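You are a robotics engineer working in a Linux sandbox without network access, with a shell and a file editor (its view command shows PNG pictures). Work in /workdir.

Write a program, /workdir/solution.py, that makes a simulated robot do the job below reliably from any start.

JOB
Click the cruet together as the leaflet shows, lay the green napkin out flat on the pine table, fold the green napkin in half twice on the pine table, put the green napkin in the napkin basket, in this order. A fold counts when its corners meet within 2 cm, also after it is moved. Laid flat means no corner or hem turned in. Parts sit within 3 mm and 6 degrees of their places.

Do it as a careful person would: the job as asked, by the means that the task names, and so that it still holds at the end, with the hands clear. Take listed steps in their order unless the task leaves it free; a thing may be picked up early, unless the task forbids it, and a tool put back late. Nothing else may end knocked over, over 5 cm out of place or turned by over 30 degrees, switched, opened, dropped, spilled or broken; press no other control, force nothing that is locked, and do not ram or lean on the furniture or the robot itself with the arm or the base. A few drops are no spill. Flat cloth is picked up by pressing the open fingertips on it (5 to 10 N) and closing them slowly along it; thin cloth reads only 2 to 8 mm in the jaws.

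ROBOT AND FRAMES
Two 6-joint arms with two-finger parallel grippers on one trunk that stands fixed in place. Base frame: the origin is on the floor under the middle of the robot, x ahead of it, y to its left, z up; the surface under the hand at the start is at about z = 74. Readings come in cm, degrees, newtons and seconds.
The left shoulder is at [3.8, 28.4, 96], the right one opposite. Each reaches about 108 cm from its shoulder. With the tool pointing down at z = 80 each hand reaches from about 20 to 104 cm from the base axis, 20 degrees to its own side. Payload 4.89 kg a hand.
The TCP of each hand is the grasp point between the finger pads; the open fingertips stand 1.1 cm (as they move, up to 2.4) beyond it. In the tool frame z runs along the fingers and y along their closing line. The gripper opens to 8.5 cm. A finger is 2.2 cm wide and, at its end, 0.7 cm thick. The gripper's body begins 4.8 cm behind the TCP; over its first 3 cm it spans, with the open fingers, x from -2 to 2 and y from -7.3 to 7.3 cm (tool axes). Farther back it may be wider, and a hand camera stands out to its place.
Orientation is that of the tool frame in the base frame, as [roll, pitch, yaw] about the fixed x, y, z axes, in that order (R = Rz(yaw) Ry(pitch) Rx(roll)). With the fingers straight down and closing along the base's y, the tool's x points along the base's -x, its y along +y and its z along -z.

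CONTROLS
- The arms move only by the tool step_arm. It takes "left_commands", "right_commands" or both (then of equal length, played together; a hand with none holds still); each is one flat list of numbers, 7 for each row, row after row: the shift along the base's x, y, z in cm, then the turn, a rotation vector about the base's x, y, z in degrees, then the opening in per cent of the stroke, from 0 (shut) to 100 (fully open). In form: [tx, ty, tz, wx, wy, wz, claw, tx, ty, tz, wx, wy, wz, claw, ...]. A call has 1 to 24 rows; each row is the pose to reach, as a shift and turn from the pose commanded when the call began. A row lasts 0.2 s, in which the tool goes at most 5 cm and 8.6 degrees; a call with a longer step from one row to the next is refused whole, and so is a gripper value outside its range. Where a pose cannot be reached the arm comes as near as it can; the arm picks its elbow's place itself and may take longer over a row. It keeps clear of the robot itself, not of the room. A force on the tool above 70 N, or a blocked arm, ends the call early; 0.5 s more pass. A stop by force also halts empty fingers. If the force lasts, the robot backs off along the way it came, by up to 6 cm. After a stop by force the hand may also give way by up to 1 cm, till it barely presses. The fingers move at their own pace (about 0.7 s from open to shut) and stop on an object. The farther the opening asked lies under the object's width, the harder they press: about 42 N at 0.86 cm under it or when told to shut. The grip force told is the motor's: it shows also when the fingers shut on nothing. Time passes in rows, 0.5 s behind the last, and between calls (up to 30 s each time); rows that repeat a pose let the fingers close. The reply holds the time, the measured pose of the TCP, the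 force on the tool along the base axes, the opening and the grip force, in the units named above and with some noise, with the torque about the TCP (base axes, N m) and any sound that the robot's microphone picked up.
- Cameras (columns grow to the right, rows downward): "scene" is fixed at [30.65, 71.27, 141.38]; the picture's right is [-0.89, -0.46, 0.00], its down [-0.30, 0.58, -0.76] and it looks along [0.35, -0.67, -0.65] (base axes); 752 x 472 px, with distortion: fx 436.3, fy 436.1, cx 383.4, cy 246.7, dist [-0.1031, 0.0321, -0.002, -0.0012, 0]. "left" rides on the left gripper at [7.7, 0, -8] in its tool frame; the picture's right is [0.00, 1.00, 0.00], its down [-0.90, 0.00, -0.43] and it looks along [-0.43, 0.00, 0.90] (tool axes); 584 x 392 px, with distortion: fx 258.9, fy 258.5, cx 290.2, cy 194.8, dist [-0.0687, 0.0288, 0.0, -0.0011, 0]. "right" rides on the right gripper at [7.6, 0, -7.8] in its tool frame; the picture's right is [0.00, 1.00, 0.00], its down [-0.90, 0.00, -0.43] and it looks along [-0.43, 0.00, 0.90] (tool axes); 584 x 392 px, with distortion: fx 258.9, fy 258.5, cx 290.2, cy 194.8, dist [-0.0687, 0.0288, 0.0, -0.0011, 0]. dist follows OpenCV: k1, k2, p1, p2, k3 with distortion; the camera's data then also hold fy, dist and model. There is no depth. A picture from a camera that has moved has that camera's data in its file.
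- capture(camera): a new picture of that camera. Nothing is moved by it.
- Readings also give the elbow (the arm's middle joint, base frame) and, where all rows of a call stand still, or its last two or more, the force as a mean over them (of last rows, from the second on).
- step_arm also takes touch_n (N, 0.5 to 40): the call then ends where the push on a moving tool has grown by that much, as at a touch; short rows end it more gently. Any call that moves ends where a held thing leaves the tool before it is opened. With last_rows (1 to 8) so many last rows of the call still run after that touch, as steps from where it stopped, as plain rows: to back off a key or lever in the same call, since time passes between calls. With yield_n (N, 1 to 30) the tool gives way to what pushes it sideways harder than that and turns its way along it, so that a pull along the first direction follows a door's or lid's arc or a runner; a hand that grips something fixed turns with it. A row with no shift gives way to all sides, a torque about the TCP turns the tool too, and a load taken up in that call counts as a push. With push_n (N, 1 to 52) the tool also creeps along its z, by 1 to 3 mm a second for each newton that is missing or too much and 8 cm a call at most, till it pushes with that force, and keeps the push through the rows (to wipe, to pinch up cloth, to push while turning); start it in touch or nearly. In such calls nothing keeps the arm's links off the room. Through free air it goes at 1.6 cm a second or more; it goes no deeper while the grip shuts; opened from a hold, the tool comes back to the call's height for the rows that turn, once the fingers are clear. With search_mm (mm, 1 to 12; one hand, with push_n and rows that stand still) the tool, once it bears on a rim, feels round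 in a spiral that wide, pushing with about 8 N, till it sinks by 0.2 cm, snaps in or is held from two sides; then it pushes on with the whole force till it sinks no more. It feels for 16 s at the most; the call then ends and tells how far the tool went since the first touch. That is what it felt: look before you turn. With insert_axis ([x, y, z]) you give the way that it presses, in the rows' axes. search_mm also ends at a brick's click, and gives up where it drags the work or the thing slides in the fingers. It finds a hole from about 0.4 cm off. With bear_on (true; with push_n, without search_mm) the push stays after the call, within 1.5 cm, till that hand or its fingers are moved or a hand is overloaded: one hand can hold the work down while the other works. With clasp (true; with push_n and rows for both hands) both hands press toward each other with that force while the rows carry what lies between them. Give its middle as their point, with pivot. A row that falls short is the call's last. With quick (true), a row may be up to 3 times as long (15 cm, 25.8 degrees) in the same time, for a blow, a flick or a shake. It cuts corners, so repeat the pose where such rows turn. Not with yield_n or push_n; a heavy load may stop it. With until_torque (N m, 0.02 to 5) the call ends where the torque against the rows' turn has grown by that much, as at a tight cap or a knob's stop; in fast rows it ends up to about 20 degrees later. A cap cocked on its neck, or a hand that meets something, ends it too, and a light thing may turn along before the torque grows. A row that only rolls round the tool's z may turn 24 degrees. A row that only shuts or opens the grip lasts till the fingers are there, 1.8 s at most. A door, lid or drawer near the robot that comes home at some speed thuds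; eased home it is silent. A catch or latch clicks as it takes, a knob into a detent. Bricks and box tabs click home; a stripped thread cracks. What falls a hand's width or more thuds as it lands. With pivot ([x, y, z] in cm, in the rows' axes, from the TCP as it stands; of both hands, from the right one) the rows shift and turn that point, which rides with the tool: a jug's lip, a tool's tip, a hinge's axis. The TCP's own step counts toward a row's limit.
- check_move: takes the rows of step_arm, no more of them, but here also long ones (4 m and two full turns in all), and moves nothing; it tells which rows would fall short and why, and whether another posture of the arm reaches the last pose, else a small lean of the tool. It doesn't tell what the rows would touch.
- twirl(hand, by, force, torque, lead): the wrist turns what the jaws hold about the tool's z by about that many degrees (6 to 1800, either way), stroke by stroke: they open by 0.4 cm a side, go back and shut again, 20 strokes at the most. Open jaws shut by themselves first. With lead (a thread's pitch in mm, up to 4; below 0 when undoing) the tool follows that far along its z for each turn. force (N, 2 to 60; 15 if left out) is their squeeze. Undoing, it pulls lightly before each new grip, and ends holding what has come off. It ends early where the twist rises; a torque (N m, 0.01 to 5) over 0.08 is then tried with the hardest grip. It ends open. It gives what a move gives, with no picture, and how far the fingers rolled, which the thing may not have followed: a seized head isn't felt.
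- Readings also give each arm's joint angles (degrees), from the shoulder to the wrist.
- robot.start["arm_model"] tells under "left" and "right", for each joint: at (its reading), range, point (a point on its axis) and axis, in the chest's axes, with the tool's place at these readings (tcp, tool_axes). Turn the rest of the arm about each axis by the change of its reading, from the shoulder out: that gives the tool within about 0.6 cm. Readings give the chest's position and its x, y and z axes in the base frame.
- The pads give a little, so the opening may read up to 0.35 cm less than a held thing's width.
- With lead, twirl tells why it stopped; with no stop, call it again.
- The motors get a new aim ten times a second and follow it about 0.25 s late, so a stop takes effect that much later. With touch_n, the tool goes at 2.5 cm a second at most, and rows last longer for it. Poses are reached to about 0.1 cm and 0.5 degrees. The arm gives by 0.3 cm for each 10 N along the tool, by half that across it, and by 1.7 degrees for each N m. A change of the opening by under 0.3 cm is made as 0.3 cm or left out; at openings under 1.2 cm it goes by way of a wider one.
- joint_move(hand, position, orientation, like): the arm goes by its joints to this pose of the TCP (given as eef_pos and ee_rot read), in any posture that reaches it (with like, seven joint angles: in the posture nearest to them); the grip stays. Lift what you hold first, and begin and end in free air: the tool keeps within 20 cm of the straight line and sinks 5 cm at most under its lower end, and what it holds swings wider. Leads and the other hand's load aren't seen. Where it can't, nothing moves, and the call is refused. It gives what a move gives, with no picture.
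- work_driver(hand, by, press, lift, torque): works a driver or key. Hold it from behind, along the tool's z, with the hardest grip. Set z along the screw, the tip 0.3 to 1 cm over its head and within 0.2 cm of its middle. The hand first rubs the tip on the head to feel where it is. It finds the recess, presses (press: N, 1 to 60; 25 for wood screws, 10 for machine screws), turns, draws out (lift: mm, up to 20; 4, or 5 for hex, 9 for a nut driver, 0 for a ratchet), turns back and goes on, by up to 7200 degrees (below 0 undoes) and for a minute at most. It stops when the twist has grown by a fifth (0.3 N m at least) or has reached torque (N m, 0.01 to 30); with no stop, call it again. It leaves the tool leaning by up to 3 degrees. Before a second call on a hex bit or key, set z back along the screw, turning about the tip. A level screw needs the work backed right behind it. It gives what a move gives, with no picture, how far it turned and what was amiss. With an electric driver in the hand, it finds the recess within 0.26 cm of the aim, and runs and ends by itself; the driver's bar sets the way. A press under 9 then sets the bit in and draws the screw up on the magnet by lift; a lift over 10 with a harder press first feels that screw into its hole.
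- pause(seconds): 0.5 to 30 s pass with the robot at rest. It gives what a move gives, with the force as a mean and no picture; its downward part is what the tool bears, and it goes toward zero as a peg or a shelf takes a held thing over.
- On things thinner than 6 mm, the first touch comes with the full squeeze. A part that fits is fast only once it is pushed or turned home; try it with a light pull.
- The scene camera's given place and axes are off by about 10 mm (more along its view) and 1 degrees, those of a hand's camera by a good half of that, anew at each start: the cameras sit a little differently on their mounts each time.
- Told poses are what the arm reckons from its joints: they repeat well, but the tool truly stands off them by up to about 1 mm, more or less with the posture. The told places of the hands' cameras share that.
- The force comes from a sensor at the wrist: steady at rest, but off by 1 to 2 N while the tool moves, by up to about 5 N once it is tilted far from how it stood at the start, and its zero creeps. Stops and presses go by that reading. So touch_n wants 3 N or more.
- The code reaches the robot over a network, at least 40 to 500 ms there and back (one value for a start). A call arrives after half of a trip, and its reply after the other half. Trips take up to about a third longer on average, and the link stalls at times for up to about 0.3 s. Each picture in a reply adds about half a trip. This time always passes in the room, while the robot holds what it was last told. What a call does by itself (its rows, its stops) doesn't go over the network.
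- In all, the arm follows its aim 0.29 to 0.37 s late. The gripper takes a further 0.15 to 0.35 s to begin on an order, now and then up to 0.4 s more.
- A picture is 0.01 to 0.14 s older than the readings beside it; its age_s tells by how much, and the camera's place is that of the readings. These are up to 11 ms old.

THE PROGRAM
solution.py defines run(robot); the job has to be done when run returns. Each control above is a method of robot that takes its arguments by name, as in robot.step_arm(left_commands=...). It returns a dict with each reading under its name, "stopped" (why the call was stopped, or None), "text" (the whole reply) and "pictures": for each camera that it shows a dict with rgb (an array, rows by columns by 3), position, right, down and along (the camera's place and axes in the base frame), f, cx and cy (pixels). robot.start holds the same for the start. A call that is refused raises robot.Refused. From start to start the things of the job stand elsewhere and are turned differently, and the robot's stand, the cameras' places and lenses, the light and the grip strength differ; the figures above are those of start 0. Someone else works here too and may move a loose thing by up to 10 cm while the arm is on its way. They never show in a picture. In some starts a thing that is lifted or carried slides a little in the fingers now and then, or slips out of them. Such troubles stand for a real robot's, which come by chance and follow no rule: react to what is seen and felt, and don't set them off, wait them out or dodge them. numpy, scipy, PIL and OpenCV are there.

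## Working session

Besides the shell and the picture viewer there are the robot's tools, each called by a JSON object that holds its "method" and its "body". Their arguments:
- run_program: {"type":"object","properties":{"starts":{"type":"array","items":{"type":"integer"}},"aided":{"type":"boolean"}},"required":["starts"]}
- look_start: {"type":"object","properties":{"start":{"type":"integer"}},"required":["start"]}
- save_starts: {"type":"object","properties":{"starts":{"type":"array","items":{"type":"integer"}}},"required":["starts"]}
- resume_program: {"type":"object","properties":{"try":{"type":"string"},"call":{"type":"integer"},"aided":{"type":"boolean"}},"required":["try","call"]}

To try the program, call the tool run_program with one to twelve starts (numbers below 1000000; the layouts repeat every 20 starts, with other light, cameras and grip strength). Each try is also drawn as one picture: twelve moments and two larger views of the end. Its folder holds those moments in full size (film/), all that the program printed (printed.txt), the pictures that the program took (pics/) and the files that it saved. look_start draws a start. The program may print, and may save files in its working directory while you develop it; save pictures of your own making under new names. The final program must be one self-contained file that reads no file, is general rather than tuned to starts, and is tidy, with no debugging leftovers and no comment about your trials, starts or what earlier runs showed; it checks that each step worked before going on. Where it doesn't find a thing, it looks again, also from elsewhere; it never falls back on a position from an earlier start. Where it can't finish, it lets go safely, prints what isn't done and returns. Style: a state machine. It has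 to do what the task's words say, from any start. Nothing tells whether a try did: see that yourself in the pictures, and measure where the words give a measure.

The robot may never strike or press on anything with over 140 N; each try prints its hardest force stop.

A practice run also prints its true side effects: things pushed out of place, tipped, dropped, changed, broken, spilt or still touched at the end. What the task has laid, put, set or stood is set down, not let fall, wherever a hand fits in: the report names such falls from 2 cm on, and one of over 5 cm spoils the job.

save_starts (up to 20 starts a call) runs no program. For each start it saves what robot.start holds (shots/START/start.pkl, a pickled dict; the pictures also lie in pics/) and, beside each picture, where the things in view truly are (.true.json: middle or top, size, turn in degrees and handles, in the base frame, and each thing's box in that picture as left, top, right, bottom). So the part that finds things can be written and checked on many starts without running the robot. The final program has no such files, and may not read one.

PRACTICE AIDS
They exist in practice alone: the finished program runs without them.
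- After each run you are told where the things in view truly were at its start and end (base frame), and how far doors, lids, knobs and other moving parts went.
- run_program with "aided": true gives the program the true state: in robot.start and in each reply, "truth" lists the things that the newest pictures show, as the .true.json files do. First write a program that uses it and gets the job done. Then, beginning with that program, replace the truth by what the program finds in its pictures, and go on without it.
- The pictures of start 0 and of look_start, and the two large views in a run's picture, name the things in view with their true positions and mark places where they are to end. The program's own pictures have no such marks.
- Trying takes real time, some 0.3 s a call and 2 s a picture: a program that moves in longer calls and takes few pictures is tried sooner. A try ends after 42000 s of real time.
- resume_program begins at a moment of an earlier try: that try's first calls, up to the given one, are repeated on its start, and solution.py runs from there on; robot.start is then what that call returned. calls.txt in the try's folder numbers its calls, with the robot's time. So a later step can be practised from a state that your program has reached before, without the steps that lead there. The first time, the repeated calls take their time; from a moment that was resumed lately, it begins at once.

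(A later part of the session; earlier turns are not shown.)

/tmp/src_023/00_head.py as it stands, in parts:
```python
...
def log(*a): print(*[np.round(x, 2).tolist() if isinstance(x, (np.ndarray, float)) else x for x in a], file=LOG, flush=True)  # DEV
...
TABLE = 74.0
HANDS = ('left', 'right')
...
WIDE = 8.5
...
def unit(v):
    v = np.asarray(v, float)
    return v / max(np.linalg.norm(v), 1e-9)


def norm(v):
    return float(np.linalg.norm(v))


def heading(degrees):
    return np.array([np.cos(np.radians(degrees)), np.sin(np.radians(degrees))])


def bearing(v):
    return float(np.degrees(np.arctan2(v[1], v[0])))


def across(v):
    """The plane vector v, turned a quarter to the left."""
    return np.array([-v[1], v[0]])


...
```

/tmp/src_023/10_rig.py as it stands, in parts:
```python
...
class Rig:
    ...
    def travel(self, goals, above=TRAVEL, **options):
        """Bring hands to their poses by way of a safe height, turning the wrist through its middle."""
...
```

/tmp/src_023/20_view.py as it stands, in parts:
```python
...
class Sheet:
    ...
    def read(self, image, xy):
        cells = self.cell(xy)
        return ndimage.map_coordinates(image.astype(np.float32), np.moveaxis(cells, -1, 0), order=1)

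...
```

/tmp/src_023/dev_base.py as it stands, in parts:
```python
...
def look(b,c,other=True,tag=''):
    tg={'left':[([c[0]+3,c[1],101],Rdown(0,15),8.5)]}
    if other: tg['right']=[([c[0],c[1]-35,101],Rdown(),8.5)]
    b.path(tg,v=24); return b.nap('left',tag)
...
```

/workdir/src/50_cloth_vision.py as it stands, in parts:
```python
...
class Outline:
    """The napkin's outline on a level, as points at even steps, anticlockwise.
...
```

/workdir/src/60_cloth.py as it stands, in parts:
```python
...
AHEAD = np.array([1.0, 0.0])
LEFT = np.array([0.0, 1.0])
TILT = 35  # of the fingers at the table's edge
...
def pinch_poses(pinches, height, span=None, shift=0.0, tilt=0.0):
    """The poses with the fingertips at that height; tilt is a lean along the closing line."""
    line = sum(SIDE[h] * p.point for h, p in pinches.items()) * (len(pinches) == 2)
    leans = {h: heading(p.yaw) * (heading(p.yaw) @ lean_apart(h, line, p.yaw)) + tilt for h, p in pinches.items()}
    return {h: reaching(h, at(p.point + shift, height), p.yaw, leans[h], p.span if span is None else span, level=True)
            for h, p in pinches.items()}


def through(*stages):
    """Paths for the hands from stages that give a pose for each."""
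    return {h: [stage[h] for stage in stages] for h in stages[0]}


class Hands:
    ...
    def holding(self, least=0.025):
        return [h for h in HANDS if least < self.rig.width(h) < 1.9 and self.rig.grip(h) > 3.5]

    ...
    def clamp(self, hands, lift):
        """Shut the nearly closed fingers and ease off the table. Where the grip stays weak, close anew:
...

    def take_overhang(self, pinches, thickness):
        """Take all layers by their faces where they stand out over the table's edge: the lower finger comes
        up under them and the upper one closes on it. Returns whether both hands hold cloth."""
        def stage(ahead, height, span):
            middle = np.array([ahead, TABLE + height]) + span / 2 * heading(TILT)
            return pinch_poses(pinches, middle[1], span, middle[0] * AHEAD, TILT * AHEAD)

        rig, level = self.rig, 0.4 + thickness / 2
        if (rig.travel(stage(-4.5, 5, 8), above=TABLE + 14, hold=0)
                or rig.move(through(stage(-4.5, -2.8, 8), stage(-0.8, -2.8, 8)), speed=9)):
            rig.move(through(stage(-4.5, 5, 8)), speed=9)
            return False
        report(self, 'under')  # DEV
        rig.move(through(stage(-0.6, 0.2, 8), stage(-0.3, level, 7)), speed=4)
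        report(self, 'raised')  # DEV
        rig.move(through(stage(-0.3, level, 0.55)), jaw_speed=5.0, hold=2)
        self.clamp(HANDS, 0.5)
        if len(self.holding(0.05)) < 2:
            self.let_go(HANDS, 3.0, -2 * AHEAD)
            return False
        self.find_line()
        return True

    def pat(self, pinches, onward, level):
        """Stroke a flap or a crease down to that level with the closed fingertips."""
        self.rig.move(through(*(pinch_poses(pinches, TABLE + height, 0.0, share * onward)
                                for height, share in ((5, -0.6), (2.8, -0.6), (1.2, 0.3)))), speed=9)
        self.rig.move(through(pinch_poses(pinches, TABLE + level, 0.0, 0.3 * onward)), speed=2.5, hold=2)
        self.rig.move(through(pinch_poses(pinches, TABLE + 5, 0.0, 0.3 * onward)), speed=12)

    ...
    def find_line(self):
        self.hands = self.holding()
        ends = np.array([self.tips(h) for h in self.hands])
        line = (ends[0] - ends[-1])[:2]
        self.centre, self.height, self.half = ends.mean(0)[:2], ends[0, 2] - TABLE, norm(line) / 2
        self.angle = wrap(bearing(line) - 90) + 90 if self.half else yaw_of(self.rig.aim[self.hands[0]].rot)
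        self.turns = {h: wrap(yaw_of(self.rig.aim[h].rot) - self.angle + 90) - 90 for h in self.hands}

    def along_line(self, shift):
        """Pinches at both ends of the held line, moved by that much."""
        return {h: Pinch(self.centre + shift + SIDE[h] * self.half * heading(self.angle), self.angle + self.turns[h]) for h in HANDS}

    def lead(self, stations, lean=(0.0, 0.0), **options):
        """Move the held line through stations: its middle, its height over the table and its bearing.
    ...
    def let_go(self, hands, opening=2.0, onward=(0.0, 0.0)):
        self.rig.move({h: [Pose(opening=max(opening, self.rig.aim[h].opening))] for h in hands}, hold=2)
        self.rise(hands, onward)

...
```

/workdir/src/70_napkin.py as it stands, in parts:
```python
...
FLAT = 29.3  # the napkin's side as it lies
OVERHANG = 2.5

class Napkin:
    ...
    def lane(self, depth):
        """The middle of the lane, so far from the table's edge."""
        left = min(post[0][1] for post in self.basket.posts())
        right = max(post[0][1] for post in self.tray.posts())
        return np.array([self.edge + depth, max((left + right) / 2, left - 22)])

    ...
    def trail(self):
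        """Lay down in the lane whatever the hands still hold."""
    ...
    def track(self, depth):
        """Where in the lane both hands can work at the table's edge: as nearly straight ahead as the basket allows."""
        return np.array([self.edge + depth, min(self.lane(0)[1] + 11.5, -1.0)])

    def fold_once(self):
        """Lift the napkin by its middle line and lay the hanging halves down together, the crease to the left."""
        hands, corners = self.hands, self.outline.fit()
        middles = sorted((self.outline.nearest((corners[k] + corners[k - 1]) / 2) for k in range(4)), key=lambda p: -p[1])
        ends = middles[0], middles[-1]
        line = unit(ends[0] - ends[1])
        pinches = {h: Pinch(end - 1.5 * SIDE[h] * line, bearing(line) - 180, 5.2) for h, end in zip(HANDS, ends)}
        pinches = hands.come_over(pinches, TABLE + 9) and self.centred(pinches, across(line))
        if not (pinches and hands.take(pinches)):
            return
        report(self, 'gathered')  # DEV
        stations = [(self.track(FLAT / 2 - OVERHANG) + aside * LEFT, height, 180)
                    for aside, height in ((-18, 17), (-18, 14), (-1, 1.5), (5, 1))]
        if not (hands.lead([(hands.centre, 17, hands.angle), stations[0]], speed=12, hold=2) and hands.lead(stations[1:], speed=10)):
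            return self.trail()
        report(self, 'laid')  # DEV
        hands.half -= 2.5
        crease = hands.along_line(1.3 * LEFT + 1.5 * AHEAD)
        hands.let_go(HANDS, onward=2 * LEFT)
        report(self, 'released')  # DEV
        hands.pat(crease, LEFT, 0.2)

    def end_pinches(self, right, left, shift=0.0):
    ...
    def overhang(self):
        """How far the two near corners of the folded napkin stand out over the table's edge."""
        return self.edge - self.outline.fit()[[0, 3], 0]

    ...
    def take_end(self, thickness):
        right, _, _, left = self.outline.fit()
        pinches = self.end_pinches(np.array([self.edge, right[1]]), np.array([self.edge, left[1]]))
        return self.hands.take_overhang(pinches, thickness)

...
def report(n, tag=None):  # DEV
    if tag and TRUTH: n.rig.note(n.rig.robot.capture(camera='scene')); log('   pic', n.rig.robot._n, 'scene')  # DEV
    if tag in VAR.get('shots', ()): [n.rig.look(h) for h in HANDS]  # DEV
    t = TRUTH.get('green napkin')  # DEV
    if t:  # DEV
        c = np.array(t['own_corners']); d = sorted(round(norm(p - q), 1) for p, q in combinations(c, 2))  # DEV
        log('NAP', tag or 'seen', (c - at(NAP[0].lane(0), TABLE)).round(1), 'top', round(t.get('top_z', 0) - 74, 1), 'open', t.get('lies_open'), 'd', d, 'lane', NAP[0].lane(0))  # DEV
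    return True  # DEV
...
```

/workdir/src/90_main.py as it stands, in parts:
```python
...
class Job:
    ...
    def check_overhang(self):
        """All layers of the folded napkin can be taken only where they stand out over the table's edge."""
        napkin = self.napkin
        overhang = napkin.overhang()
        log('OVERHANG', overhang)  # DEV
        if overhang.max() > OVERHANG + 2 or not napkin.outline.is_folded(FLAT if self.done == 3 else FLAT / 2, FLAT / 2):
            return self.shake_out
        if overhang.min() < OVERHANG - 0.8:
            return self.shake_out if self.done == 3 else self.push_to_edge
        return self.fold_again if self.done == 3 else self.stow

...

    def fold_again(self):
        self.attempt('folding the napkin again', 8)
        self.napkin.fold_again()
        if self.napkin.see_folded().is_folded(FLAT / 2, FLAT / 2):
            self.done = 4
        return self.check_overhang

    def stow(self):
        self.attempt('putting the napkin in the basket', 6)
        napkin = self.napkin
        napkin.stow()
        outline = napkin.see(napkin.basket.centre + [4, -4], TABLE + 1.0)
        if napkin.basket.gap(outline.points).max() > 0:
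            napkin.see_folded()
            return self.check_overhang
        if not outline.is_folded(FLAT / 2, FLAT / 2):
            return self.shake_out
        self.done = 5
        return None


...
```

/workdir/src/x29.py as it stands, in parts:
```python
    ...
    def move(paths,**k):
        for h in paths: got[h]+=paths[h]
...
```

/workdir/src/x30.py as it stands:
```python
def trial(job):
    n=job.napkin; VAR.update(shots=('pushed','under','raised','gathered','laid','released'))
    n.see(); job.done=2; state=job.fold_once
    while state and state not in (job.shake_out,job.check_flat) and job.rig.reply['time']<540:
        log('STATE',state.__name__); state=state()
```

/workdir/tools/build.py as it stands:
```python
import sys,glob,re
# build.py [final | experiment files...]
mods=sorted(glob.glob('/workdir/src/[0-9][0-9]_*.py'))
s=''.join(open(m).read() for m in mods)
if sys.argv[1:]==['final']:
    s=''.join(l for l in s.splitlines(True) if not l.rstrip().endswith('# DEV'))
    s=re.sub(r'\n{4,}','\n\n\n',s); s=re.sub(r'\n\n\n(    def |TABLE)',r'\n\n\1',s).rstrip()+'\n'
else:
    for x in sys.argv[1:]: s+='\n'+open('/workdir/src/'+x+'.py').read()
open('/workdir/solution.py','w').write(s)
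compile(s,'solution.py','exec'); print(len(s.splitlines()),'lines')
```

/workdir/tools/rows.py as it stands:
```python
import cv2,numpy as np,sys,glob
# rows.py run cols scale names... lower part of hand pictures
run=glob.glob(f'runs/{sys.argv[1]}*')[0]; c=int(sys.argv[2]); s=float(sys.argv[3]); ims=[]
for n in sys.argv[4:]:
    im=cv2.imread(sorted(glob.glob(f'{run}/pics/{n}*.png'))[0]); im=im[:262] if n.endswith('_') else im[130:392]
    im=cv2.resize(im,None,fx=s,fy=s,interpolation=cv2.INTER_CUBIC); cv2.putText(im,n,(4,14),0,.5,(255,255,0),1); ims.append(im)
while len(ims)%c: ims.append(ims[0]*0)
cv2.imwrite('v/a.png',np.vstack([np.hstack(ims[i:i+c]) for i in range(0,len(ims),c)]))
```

```bash
cd /workdir && grep -v '^box' runs/038*/log.txt | grep -v '^   pic' | cut -c1-190 | head -120; ls runs/038*/pics | grep png | tr '\n' ' '
```

```text
#2 t=305.2 l [56.22, 11.39, 108.18] F[0.6, -0.6, -0.2] w8.53 g0.0 r [56.21, -12.63, 108.17] F[-0.6, 0.0, 0.7] w8.47 g0.0   
NAP seen [[3.1, -11.0, 0.1], [6.7, 18.3, 0.1], [35.7, 14.2, 0.3], [32.4, -14.3, 0.1]] top 1.0 open 1.0 d [28.7, 29.3, 29.5, 29.5, 41.2, 41.5] lane [36.5, -0.6]
STATE fold_once
#5 t=310.9 l [58.29, 21.36, 88.01] F[0.1, -0.4, -0.3] w5.25 g0.2 r [53.37, -18.54, 88.03] F[-0.1, -0.2, 0.7] w5.19 g0.2   
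#6 t=313.4 l [57.43, 14.53, 85.02] F[0.2, 0.4, 0.2] w5.25 g0.0 r [54.3, -11.6, 85.03] F[-0.7, 0.2, 0.7] w5.19 g0.1   
SIGHT left -14.55 14.75 29.3 0.1 [20.83, 15.03]
SIGHT right -14.8 14.5 29.3 -0.15 [17.91, -11.0]
#9 t=318.6 l [57.37, 14.48, 76.75] F[0.4, 0.3, 0.4] w5.25 g0.1 r [54.45, -11.61, 76.83] F[-0.5, 0.4, 1.1] w5.19 g0.1 touch_n  
#10 t=320.0 l [57.36, 14.47, 76.19] F[0.4, 0.5, 3.8] w5.25 g0.5 r [54.42, -11.6, 76.44] F[-0.3, -0.2, 1.2] w5.19 g0.2 push_n  
#11 t=324.9 l [57.36, 14.48, 76.55] F[-2.2, 0.1, 11.7] w0.61 g3.3 r [54.41, -11.55, 76.59] F[-0.7, 0.0, 5.7] w0.43 g0.0 push_n  
STAGE1 {'left': (0.61, 3.3), 'right': (0.43, 0.0)}
#12 t=330.7 l [57.35, 14.48, 76.56] F[0.1, 0.0, 5.9] w0.61 g3.0 r [54.45, -11.53, 76.58] F[-1.0, -0.3, 5.2] w0.2 g30.0   
#13 t=332.3 l [57.22, 14.52, 77.33] F[0.3, 0.0, 0.0] w0.2 g30.1 r [54.47, -11.55, 77.26] F[-0.6, -0.1, -0.4] w0.2 g30.0   
PINCH {'left': 0.2, 'right': 0.2} [30.1, 30.0] 
NAP gathered [[5.1, -11.3, 0.1], [8.4, 17.9, 0.1], [33.5, 14.9, 0.1], [30.4, -14.1, 0.1]] top 2.6 open 0.87 d [25.3, 25.5, 29.2, 29.4, 38.6, 38.8] lane [36.5, -0.6]
#17 t=338.9 l [37.69, -10.94, 93.42] F[0.4, 0.0, 0.0] w0.2 g29.9 r [62.36, -19.31, 93.43] F[-0.8, 0.1, 0.4] w0.2 g30.0   
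#18 t=340.9 l [35.53, -18.86, 93.37] F[0.3, 0.3, -0.1] w0.2 g29.4 r [61.74, -19.13, 93.36] F[-0.9, -0.6, 0.8] w0.2 g29.8   
#19 t=345.2 l [35.6, 4.17, 77.38] F[0.4, -0.2, 0.4] w0.2 g29.8 r [61.75, 3.87, 77.39] F[-1.3, 0.0, 0.9] w0.2 g30.0   
NAP laid [[27.0, -8.4, 0.2], [-2.4, -8.1, -0.7], [-2.9, -6.3, -1.3], [26.3, -7.9, 0.1]] top 2.7 open 0.49 d [0.9, 2.0, 28.7, 29.3, 29.4, 30.0] lane [36.5, -0.6]
#23 t=348.0 l [35.59, 4.13, 77.41] F[0.1, -0.1, 0.0] w2.0 g0.1 r [61.74, 3.85, 77.4] F[-1.2, -0.4, 0.3] w2.0 g0.0   
#24 t=350.0 l [35.59, 6.15, 85.42] F[0.0, -0.1, -0.4] w2.0 g0.0 r [61.71, 5.77, 85.44] F[-1.3, 0.3, 0.6] w2.0 g0.0   
NAP released [[27.0, -8.4, 0.2], [-2.3, -8.3, -0.7], [-2.5, -6.4, -1.8], [26.3, -7.9, 0.1]] top 1.9 open 0.51 d [0.9, 2.2, 28.6, 28.9, 29.3, 29.6] lane [36.5, -0.6]
#28 t=353.4 l [39.57, 5.64, 77.58] F[0.2, -0.3, 0.7] w0.0 g24.0 r [60.76, 5.56, 77.63] F[-0.9, -0.4, 1.3] w0.0 g23.4   
#29 t=355.0 l [39.54, 5.63, 76.62] F[0.3, -0.1, 0.7] w0.0 g23.4 r [60.77, 5.57, 76.66] F[-0.6, -0.6, 2.2] w0.0 g23.9   
#30 t=356.2 l [39.52, 5.6, 81.4] F[0.1, -0.2, -0.3] w0.0 g22.8 r [60.74, 5.54, 81.46] F[-0.6, -0.9, 0.4] w0.0 g23.4   
#31 t=359.1 l [48.23, 11.05, 108.29] F[0.4, -0.1, 0.0] w8.47 g0.1 r [48.17, -13.04, 108.27] F[-0.2, -0.1, 1.3] w8.53 g0.1   
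NAP seen [[26.8, -8.2, 0.2], [-2.3, -8.0, -0.9], [-2.5, -6.3, -1.8], [26.3, -7.8, 0.1]] top 1.8 open 0.51 d [0.6, 1.9, 28.6, 28.9, 29.1, 29.4] lane [36.5, -0.7]
FOLDED? [28.59, 14.18] [29.33, 15.25] 0.93
STATE check_overhang
OVERHANG [2.0, 2.1]
FOLDED? [28.59, 14.18] [29.33, 15.25] 0.93
STATE fold_again
#34 t=364.8 l [34.57, 3.88, 82.49] F[0.7, 1.4, -0.2] w8.0 g0.0 r [34.55, -7.8, 82.5] F[-1.6, 0.2, -1.3] w8.03 g0.1   
#35 t=367.3 l [38.26, 3.86, 74.64] F[0.3, 1.3, -0.4] w8.0 g0.0 r [38.26, -7.78, 74.65] F[-1.5, 0.0, -1.8] w8.03 g0.0   
NAP under [[26.8, -8.2, 0.2], [-2.2, -8.0, -0.8], [-1.3, -6.3, -1.9], [26.3, -7.8, 0.1]] top 1.8 open 0.51 d [0.6, 2.2, 27.7, 28.2, 28.5, 29.0] lane [36.5, -0.7]
#39 t=370.7 l [38.21, 3.87, 78.01] F[1.1, 1.1, -0.8] w6.99 g0.0 r [38.11, -7.85, 78.02] F[-1.3, -0.7, -2.2] w7.05 g0.1   
NAP raised [[26.8, -8.2, 0.2], [-1.6, -7.9, 2.5], [0.2, -6.1, 0.3], [26.3, -7.8, 0.1]] top 3.5 open 0.5 d [0.6, 3.4, 26.2, 26.7, 28.0, 28.5] lane [36.5, -0.7]
#43 t=374.8 l [35.07, 4.0, 76.84] F[0.8, 1.0, -0.4] w0.52 g0.1 r [35.06, -7.9, 76.88] F[-1.0, -0.3, -1.8] w0.49 g0.0   
#44 t=376.3 l [35.07, 4.0, 76.84] F[1.2, 0.8, -0.2] w0.23 g30.0 r [35.06, -7.91, 76.9] F[-0.9, -0.6, -0.3] w0.2 g30.1   
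#45 t=377.7 l [35.09, 4.01, 77.36] F[0.8, 1.3, -0.8] w0.23 g29.4 r [35.06, -7.89, 77.39] F[-1.1, 0.2, -1.4] w0.2 g29.5   
PINCH {'left': 0.23, 'right': 0.2} [29.4, 29.5] 
NAP gathered [[26.0, -7.9, 0.2], [-1.9, -7.5, 3.9], [0.2, -6.1, 1.0], [25.4, -7.5, 0.1]] top 4.2 open 0.48 d [0.7, 3.8, 25.3, 25.9, 27.6, 28.1] lane [36.5, -0.7]
#49 t=383.9 l [33.55, 5.02, 92.5] F[0.7, -0.1, 0.3] w0.23 g29.8 r [33.43, -6.97, 92.52] F[-0.7, -0.5, 0.8] w0.2 g29.2   
#50 t=388.1 l [65.54, 4.98, 79.54] F[-0.3, 0.1, -0.2] w0.23 g29.8 r [65.51, -7.0, 79.55] F[-1.0, 0.0, -0.2] w0.2 g29.4   
NAP drawn [[5.0, -6.8, 0.1], [29.0, -6.6, 6.0], [29.0, -5.2, 2.6], [5.1, -6.5, 0.2]] top 6.5 open 0.43 d [0.3, 3.7, 24.1, 24.2, 24.6, 24.7] lane [36.5, -0.7]
#52 t=391.6 l [53.7, 4.91, 89.11] F[0.3, 0.0, 0.1] w0.23 g29.6 r [53.65, -7.01, 89.11] F[-1.0, -0.7, -0.1] w0.2 g29.6   
NAP top [[5.0, -6.8, 0.1], [17.1, -6.6, 15.6], [17.1, -5.2, 12.2], [5.1, -6.5, 0.2]] top 16.1 open 0.26 d [0.3, 3.7, 17.0, 17.2, 19.5, 19.7] lane [36.5, -0.7]
#54 t=395.3 l [39.67, 4.95, 77.69] F[1.0, 1.0, -0.3] w0.23 g29.8 r [39.67, -6.95, 77.68] F[-1.2, 0.3, -1.4] w0.2 g29.8   
NAP laid [[4.8, -6.8, 0.0], [2.8, -6.6, 4.1], [4.8, -5.2, 1.3], [4.9, -6.5, 0.1]] top 4.7 open 0.26 d [0.3, 1.8, 2.1, 3.7, 4.5, 4.6] lane [36.5, -0.7]
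#58 t=398.3 l [39.68, 4.95, 77.7] F[1.3, 0.8, -0.2] w2.03 g0.0 r [39.69, -6.96, 77.7] F[-1.4, 0.3, -1.6] w2.0 g0.1   
#59 t=400.1 l [38.67, 4.96, 85.7] F[0.8, 1.1, -1.0] w2.03 g0.0 r [38.67, -6.97, 85.77] F[-0.9, -0.4, -2.1] w2.0 g0.0   
NAP released [[4.8, -6.8, 0.1], [1.0, -6.0, 0.1], [4.2, -5.1, 0.1], [5.0, -6.5, 0.2]] top 2.4 open 0.3 d [0.4, 1.6, 1.8, 3.3, 3.9, 4.0] lane [36.5, -0.7]
#63 t=403.6 l [39.92, 4.94, 77.72] F[0.2, -0.3, 0.2] w0.0 g21.9 r [39.82, -6.98, 77.71] F[-0.2, -0.2, 0.7] w0.0 g23.9   
#64 t=405.2 l [39.9, 4.92, 77.0] F[0.0, -0.1, 0.3] w0.0 g22.4 r [39.86, -6.99, 76.98] F[-0.6, -0.1, 0.7] w0.0 g23.6   
#65 t=406.4 l [39.9, 4.93, 81.51] F[0.6, 0.0, -0.4] w0.0 g22.1 r [39.83, -7.01, 81.53] F[-0.6, 0.1, -0.4] w0.0 g24.0   
NAP patted [[4.8, -6.8, 0.1], [0.9, -6.0, 0.1], [4.2, -5.1, 0.1], [5.0, -6.5, 0.2]] top 2.3 open 0.3 d [0.4, 1.6, 1.8, 3.4, 4.0, 4.1] lane [36.5, -0.7]
#67 t=409.6 l [52.15, 4.92, 77.7] F[-0.1, -0.1, 0.3] w0.0 g22.3 r [52.1, -6.99, 77.74] F[-0.9, -0.2, 0.8] w0.0 g24.2   
#68 t=411.2 l [52.12, 4.95, 77.01] F[0.3, -0.7, 0.5] w0.0 g21.9 r [52.15, -7.0, 77.04] F[-1.2, -0.7, 3.5] w0.0 g24.1   
#69 t=412.4 l [52.07, 4.94, 81.52] F[0.0, 0.0, -0.5] w0.0 g22.3 r [52.04, -7.03, 81.52] F[-1.1, -0.9, -0.1] w0.0 g24.1   
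#70 t=416.5 l [48.22, 11.0, 108.22] F[0.2, -0.7, 0.1] w8.53 g0.1 r [48.18, -13.0, 108.23] F[-0.9, 0.2, -0.4] w8.47 g0.1   
NAP seen [[4.8, -6.7, 0.1], [1.0, -5.9, 0.1], [4.2, -5.0, 0.1], [5.0, -6.4, 0.2]] top 2.3 open 0.3 d [0.4, 1.6, 1.8, 3.3, 3.9, 4.0] lane [36.5, -0.8]
FOLDED? [16.37, 14.69] [16.81, 14.89] 0.97
STATE check_overhang
OVERHANG [-0.84, -1.28]
FOLDED? [16.37, 14.69] [16.81, 14.89] 0.97
197_left.png 198_right.png 201_left.png 202_right.png 209_scene.png 210_left.png 211_right.png 215_scene.png 216_left.png 217_right.png 220_scene.png 221_left.png 222_right.png 227_left.png 228_right.png 231_scene.png 232_left.png 233_right.png 235_scene.png 236_left.png 237_right.png 241_scene.png 242_left.png 243_right.png 246_scene.png 248_scene.png 250_scene.png 251_left.png 252_right.png 255_scene.png 256_left.png 257_right.png 261_scene.png 266_left.png 267_right.png 
```

```bash
cd /workdir; python3 tools/rows.py 038_start3 2 1 216_left 217_right 232_left 233_right 236_left 237_right 242_left 243_right 251_left 252_right
```

```text
(no output)
```

View /workdir/v/a.png

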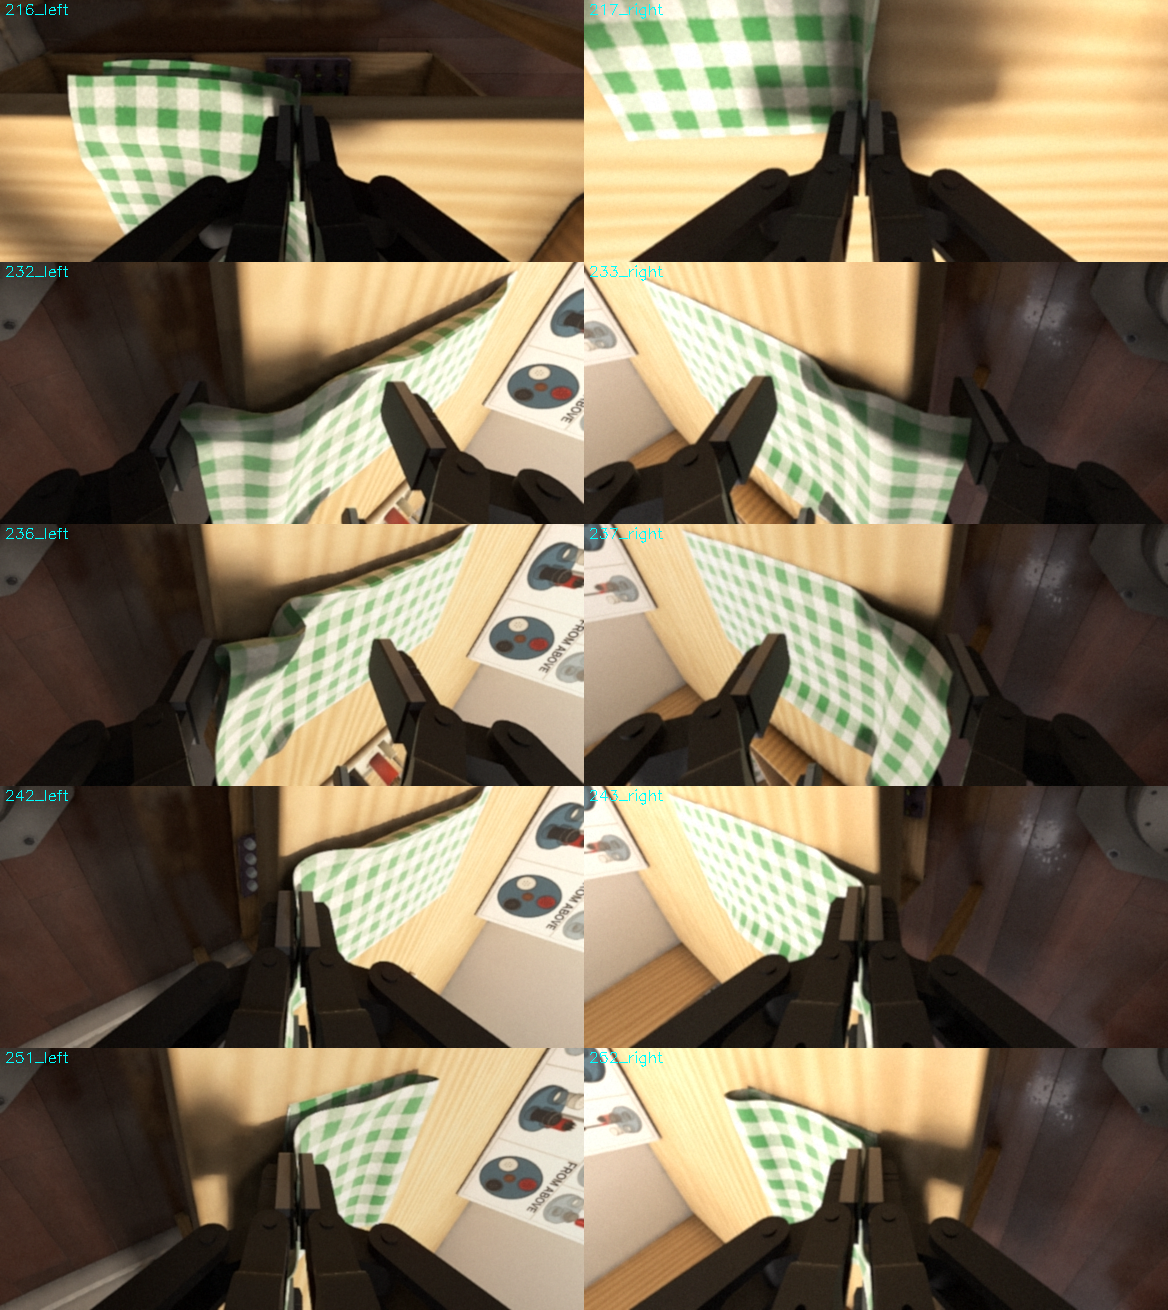

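```bash
cd /workdir; python3 - <<'E'
p='/workdir/src/60_cloth.py'; s=open(p).read()
old=s[s.index('    def take_overhang(self'):s.index('    def pat(self')]
new='''    def take_overhang(self, pinches, overhang, thickness):
        """Take all layers by their faces where they stand out over the table's edge: the lower finger comes
        up under them and the upper one closes on it. Returns whether both hands hold cloth."""
        def stage(ahead, height, span=WIDE):
            middle = np.array([ahead, TABLE + height]) + span / 2 * heading(TILT)
            return pinch_poses(pinches, middle[1], span, middle[0] * AHEAD, TILT * AHEAD)

        rig, level, under = self.rig, 0.2 + thickness / 2, min(-0.4, 1.8 - overhang)
        if (rig.travel(stage(-4.8, 5), above=TABLE + 14, hold=0)
                or rig.move(through(stage(-4.8, -2.8), stage(under, -2.8)), speed=9)):
            rig.move(through(stage(-4.8, 5)), speed=9)
            return False
        report(self, 'under')  # DEV
        rig.move(through(stage(under, -1.6), stage(-0.4, level)), speed=4)
        report(self, 'raised')  # DEV
        rig.move(through(stage(-0.4, level, 0.55)), jaw_speed=5.0, hold=2)
        self.clamp(HANDS, 0.5)
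        if len(self.holding(0.05)) < 2:
            self.let_go(HANDS, 3.0, -2 * AHEAD)
            return False
        self.find_line()
        return True

'''
s=s.replace(old,new); open(p,'w').write(s)
p='/workdir/src/70_napkin.py'; s=open(p).read()
s=s.replace("OVERHANG = 2.5","OVERHANG = 1.7")
s=s.replace('''        hands.half -= 2.5
        crease = hands.along_line(1.3 * LEFT + 1.5 * AHEAD)
''','').replace("        hands.pat(crease, LEFT, 0.2)\n","")
s=s.replace("take_overhang(pinches, thickness)","take_overhang(pinches, self.overhang().max(), thickness)")
old=s[s.index('    def fold_again(self'):s.index('    def stow(self')]
new='''    def lying_end(self):
        """The middle of the strip's end that lies on the table while the other one is held up."""
        points = Outline([self.rig.look(h) for h in HANDS], self.track(8), self.edge, TABLE + 0.3, 3.0).points
        end = points[points[:, 0] < points[:, 0].min() + 5]
        middle = (end[:, 1].min() + end[:, 1].max()) / 2
        return np.array([np.median(end[np.abs(end[:, 1] - middle) < 5, 0]), middle])

    def fold_again(self):
        """Lift the strip by its near end, draw it back on to the table and swing that end over on to the other one."""
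        hands = self.hands
        if not self.take_end(0.4):
            return
        report(self, 'gathered')  # DEV
        drawn, radius = FLAT - 3.8, FLAT / 2 - 2.9

        def stations(*places):
            return [(self.track(depth), height, 90) for depth, height in places]

        swing = [(drawn + 0.5 - radius, 0.8) + radius * heading(angle) for angle in range(30, 151, 30)]
        if not (hands.lead(stations((3, 8), (8, 24), (3, 31), (-3, 31), (-3, 16)), speed=18, hold=1)
                and hands.lead(stations((15, 14), (drawn - 4, 5), (drawn, 3)), speed=12) and report(self, 'drawn')
                and hands.lead(stations(*swing[:3]), speed=10, hold=1)):
            return self.trail()
        report(self, 'top')  # DEV
        end = self.lying_end()
        flap = np.clip(FLAT - 1.9 - (self.edge + drawn - end[0]), 1.5, 3.8)
        log('END', end - self.lane(0), flap)  # DEV
        last = np.array([end[0] + flap, self.track(0)[1]])
        if not hands.lead(stations(*swing[3:]) + [(last, 1.6, 90)], TILT * AHEAD, speed=8):
            return self.trail()
        report(self, 'laid')  # DEV
        hem = hands.along_line((1.0 - flap) * AHEAD)
        hands.let_go(HANDS, 2.0, -1.0 * AHEAD)
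        report(self, 'released')  # DEV
        hands.pat(hem, -AHEAD, 0.5)

'''
s=s.replace(old,new); open(p,'w').write(s)
p='/workdir/src/90_main.py'; s=open(p).read()
s=s.replace("overhang.max() > OVERHANG + 2 or","overhang.max() > 3.5 or").replace("overhang.min() < OVERHANG - 0.8","overhang.min() < 1.1")
open(p,'w').write(s)
E
sed -i "s/'raised','gathered','laid','released'/'raised','gathered','laid'/" src/x30.py; python3 tools/build.py xs x30
```

```text
1817 lines
```

{"method": "resume_program", "body": {"try": "015_start3", "call": 160, "aided": true}}

```text
start 3: the program ran to its end; ended at 404 s after 62 calls; force stops 0; side effects: none; picture: runs/039_start3/film.png
truly, at the start (base frame, cm): cruet stand middle [53.6, -14.8, 75.5], turned 118.0 degrees; cruet salt pot middle [53.5, -38.4, 76.9], turned -83.0 degrees; cruet pepper pot middle [52.7, -31.6, 76.9], turned -83.0 degrees; pick holder middle [60.9, -37.4, 77.1], turned -83.0 degrees; cruet handle middle [60.1, -30.7, 80.4], turned -83.0 degrees; white cruet top middle [45.2, -32.5, 75.1], turned -83.0 degrees; black cruet top middle [46.0, -39.3, 75.1], turned -83.0 degrees; green napkin middle [52.0, 8.2, 75.6], its own corners [[62.2, 11.2, 75.0], [58.3, 0.2, 74.1], [56.8, 0.4, 77.2], [37.0, 13.9, 74.1]], 38% lying open; pine table top [77.5, -20.5, 74.0], turned -90.0 degrees; linen basket top [51.7, 32.5, 74.5], turned -90.0 degrees; cruet tray middle [53.1, -35.0, 75.7], turned -83.0 degrees; napkin basket middle [51.7, 32.5, 76.0], turned -90.0 degrees
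truly, at the end (base frame, cm): cruet stand middle [55.1, -53.6, 75.5], turned 114.0 degrees; cruet salt pot middle [53.5, -38.4, 76.9], turned -83.0 degrees; cruet pepper pot middle [52.7, -31.6, 76.9], turned -83.0 degrees; pick holder middle [60.9, -37.4, 77.1], turned -83.0 degrees; cruet handle middle [60.1, -30.7, 80.4], turned -83.0 degrees; white cruet top middle [45.2, -32.5, 75.1], turned -83.0 degrees; black cruet top middle [46.0, -39.3, 75.1], turned -83.0 degrees; green napkin middle [43.7, 0.4, 74.4], its own corners [[36.3, -5.2, 74.1], [37.3, -8.1, 74.1], [37.2, -7.1, 74.3], [36.1, -4.3, 74.1]], 29% lying open; pine table top [77.5, -20.5, 74.0], turned -90.0 degrees; linen basket top [51.7, 32.5, 74.5], turned -90.0 degrees; napkin basket middle [51.7, 32.5, 76.0], turned -90.0 degrees; cruet tray middle [53.1, -35.0, 75.7], turned -83.0 degrees
```

```bash
cd /workdir && grep -v '^box' runs/039*/log.txt | grep -v '^   pic' | grep -v '^#' | cut -c1-190 | head -120; ls runs/039*/pics | grep png | tr '\n' ' '
```

```text
NAP seen [[3.1, -11.0, 0.1], [6.7, 18.3, 0.1], [35.7, 14.2, 0.3], [32.4, -14.3, 0.1]] top 1.0 open 1.0 d [28.7, 29.3, 29.5, 29.5, 41.2, 41.5] lane [36.5, -0.6]
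STATE fold_once
SIGHT left -14.65 14.55 29.2 -0.05 [20.82, 15.0]
SIGHT right -15.05 14.3 29.35 -0.37 [17.96, -10.97]
STAGE1 {'left': (0.55, 2.6), 'right': (0.61, 1.6)}
PINCH {'left': 0.2, 'right': 0.2} [30.1, 29.2] 
NAP gathered [[5.2, -11.4, 0.1], [8.4, 17.8, 0.1], [33.6, 14.8, 0.1], [30.5, -14.2, 0.1]] top 2.6 open 0.87 d [25.4, 25.5, 29.2, 29.4, 38.6, 38.9] lane [36.5, -0.6]
NAP laid [[28.0, -8.4, 0.2], [-1.5, -8.3, -0.1], [-1.6, -7.1, -0.3], [27.5, -7.8, 0.1]] top 2.7 open 0.48 d [0.8, 1.2, 29.0, 29.1, 29.5, 29.6] lane [36.5, -0.6]
NAP released [[28.0, -8.4, 0.2], [-1.5, -8.4, -0.1], [-1.5, -7.2, -0.4], [27.5, -7.8, 0.1]] top 1.9 open 0.51 d [0.8, 1.2, 29.0, 29.0, 29.5, 29.5] lane [36.5, -0.6]
NAP seen [[28.0, -8.3, 0.2], [-1.5, -8.3, -0.1], [-1.5, -7.1, -0.4], [27.5, -7.7, 0.1]] top 1.9 open 0.51 d [0.8, 1.2, 29.0, 29.0, 29.5, 29.5] lane [36.5, -0.7]
FOLDED? [29.22, 14.14] [29.52, 14.81] 0.96
STATE check_overhang
OVERHANG [1.55, 1.69]
FOLDED? [29.22, 14.14] [29.52, 14.81] 0.96
STATE fold_again
NAP under [[28.0, -8.3, 0.2], [-1.5, -8.3, -0.1], [-1.5, -7.1, -0.4], [27.5, -7.7, 0.1]] top 1.9 open 0.51 d [0.8, 1.2, 29.0, 29.0, 29.5, 29.5] lane [36.5, -0.7]
NAP raised [[28.0, -8.3, 0.2], [-1.1, -8.1, 2.1], [-1.1, -7.0, 1.9], [27.5, -7.7, 0.1]] top 3.8 open 0.5 d [0.8, 1.1, 28.7, 28.7, 29.2, 29.2] lane [36.5, -0.7]
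PINCH {'left': 0.2, 'right': 0.2} [29.9, 30.0] 
NAP gathered [[27.1, -7.4, 0.1], [-1.5, -8.4, 2.7], [-1.1, -7.1, 2.2], [26.9, -6.9, 0.1]] top 3.6 open 0.5 d [0.5, 1.4, 28.1, 28.3, 28.6, 28.7] lane [36.5, -0.7]
NAP drawn [[-0.1, -4.5, 0.1], [25.4, -7.3, 4.9], [25.4, -6.0, 4.4], [-0.2, -3.6, 0.1]] top 5.6 open 0.45 d [0.9, 1.4, 25.9, 26.1, 26.1, 26.3] lane [36.5, -0.7]
NAP top [[-0.1, -4.5, 0.1], [14.2, -7.3, 14.5], [14.2, -6.0, 14.0], [-0.3, -3.6, 0.1]] top 15.2 open 0.29 d [0.9, 1.4, 20.0, 20.2, 20.5, 20.8] lane [36.5, -0.7]
END [0.64, 2.68] 2.54
NAP laid [[-0.2, -4.4, 0.1], [2.0, -7.3, 3.2], [2.4, -6.0, 2.7], [-0.3, -3.6, 0.1]] top 3.8 open 0.27 d [0.8, 1.4, 4.0, 4.5, 4.8, 5.3] lane [36.5, -0.7]
NAP released [[-0.2, -4.5, 0.1], [0.8, -7.4, 0.1], [0.7, -6.4, 0.3], [-0.4, -3.6, 0.1]] top 2.2 open 0.28 d [0.9, 1.0, 2.1, 3.0, 3.1, 4.0] lane [36.5, -0.7]
NAP seen [[-0.2, -4.4, 0.1], [0.8, -7.3, 0.1], [0.7, -6.3, 0.3], [-0.4, -3.5, 0.1]] top 2.0 open 0.29 d [0.9, 1.0, 2.1, 3.0, 3.1, 4.0] lane [36.5, -0.8]
FOLDED? [14.63, 15.84] [15.38, 17.35] 0.88
STATE check_overhang
OVERHANG [0.1, 0.05]
FOLDED? [14.63, 15.84] [15.38, 17.35] 0.88
197_left.png 198_right.png 201_left.png 202_right.png 209_scene.png 210_left.png 211_right.png 215_scene.png 216_left.png 217_right.png 220_scene.png 222_left.png 223_right.png 226_scene.png 227_left.png 228_right.png 230_scene.png 231_left.png 232_right.png 236_scene.png 237_left.png 238_right.png 241_scene.png 243_scene.png 244_left.png 245_right.png 247_scene.png 248_left.png 249_right.png 252_scene.png 257_left.png 258_right.png 
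```

```bash
cd /workdir; python3 - <<'E'
p='/workdir/src/70_napkin.py'; s=open(p).read()
old=s[s.index('        def stations(*places):\n            return [(self.track(depth), height, 90)'):s.index("        report(self, 'laid')  # DEV\n        hem =")]
new='''        def stations(*places):
            return [(self.track(depth), height, 90) for depth, height in places]

        rise = [(drawn + 0.5 - radius, 0.8) + radius * heading(angle) for angle in (30, 60, 90)]
        if not (hands.lead(stations((3, 8), (8, 24), (3, 31), (-3, 31), (-3, 16)), speed=18, hold=1)
                and hands.lead(stations((15, 14), (drawn - 4, 5), (drawn, 3), *rise), speed=12, hold=1)):
            return self.trail()
        report(self, 'top')  # DEV

        # Where the strip lies askew, it is held askew: the hands have to turn twice as far.
        end = self.lying_end()
        way, flap = unit(self.track(drawn) - end), np.clip(FLAT - 1.9 - norm(self.track(drawn) - end), 1.5, 3.8)
        log('END', end - self.lane(0), flap, bearing(way))  # DEV
        fall = [(end + (FLAT / 2 - (FLAT / 2 - flap) * np.sin(np.radians(angle))) * way,
                 max(0.8 + radius * np.cos(np.radians(angle)), 1.6), 90 + bearing(way) * (1 + angle / 90))
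                for angle in (15, 40, 65, 90)]
        if not hands.lead(fall, -TILT * across(heading(fall[-1][2])), speed=8):
            return self.trail()
'''
s=s.replace(old,new)
s=s.replace("hands.along_line((1.0 - flap) * AHEAD)","hands.along_line((1.0 - flap) * way)").replace("hands.let_go(HANDS, 2.0, -1.0 * AHEAD)","hands.let_go(HANDS, 2.0, -way)").replace("hands.pat(hem, -AHEAD, 0.5)","hands.pat(hem, -way, 0.5)")
open(p,'w').write(s)
E
python3 tools/build.py xs x30; python3 -c "
exec(open('tools/dev.py').read()); print(-across(heading(90)))"; python3 tools/rows.py 039_start3 2 1 231_left 232_right 237_left 238_right 244_left 245_right
```

```text
1820 lines
[ 1. -0.]
```

View /workdir/v/a.png

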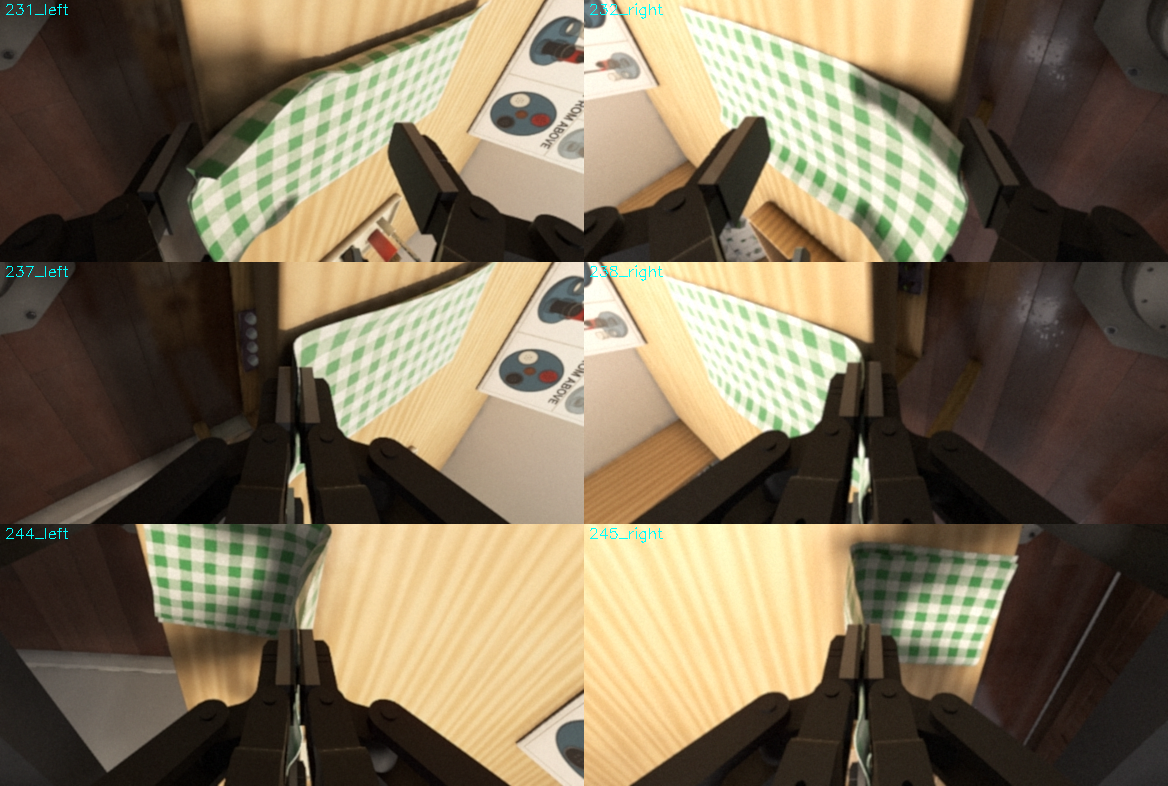

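{"method": "resume_program", "body": {"try": "015_start3", "call": 160, "aided": true}}

```text
start 3: the program ran to its end; ended at 557 s after 161 calls; force stops 0; side effects: none; picture: runs/040_start3/film.png
truly, at the start (base frame, cm): cruet stand middle [53.6, -14.8, 75.5], turned 118.0 degrees; cruet salt pot middle [53.5, -38.4, 76.9], turned -83.0 degrees; cruet pepper pot middle [52.7, -31.6, 76.9], turned -83.0 degrees; pick holder middle [60.9, -37.4, 77.1], turned -83.0 degrees; cruet handle middle [60.1, -30.7, 80.4], turned -83.0 degrees; white cruet top middle [45.2, -32.5, 75.1], turned -83.0 degrees; black cruet top middle [46.0, -39.3, 75.1], turned -83.0 degrees; green napkin middle [52.0, 8.2, 75.6], its own corners [[62.2, 11.2, 75.0], [58.3, 0.2, 74.1], [56.8, 0.4, 77.2], [37.0, 13.9, 74.1]], 38% lying open; pine table top [77.5, -20.5, 74.0], turned -90.0 degrees; linen basket top [51.7, 32.5, 74.5], turned -90.0 degrees; cruet tray middle [53.1, -35.0, 75.7], turned -83.0 degrees; napkin basket middle [51.7, 32.5, 76.0], turned -90.0 degrees
truly, at the end (base frame, cm): cruet stand middle [55.1, -53.6, 75.5], turned 114.0 degrees; cruet salt pot middle [53.5, -38.4, 76.9], turned -83.0 degrees; cruet pepper pot middle [52.7, -31.6, 76.9], turned -83.0 degrees; pick holder middle [60.9, -37.4, 77.1], turned -83.0 degrees; cruet handle middle [60.1, -30.7, 80.4], turned -83.0 degrees; white cruet top middle [45.2, -32.5, 75.1], turned -83.0 degrees; black cruet top middle [46.0, -39.3, 75.1], turned -83.0 degrees; green napkin middle [44.9, 31.9, 74.7], its own corners [[36.1, 24.1, 69.8], [58.7, 25.7, 74.6], [58.0, 26.2, 74.7], [35.6, 24.8, 70.1]], 41% lying open; pine table top [77.5, -20.5, 74.0], turned -90.0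 degrees; linen basket top [51.7, 32.5, 74.5], turned -90.0 degrees; napkin basket middle [51.7, 32.5, 76.0], turned -90.0 degrees; cruet tray middle [53.1, -35.0, 75.7], turned -83.0 degrees
```

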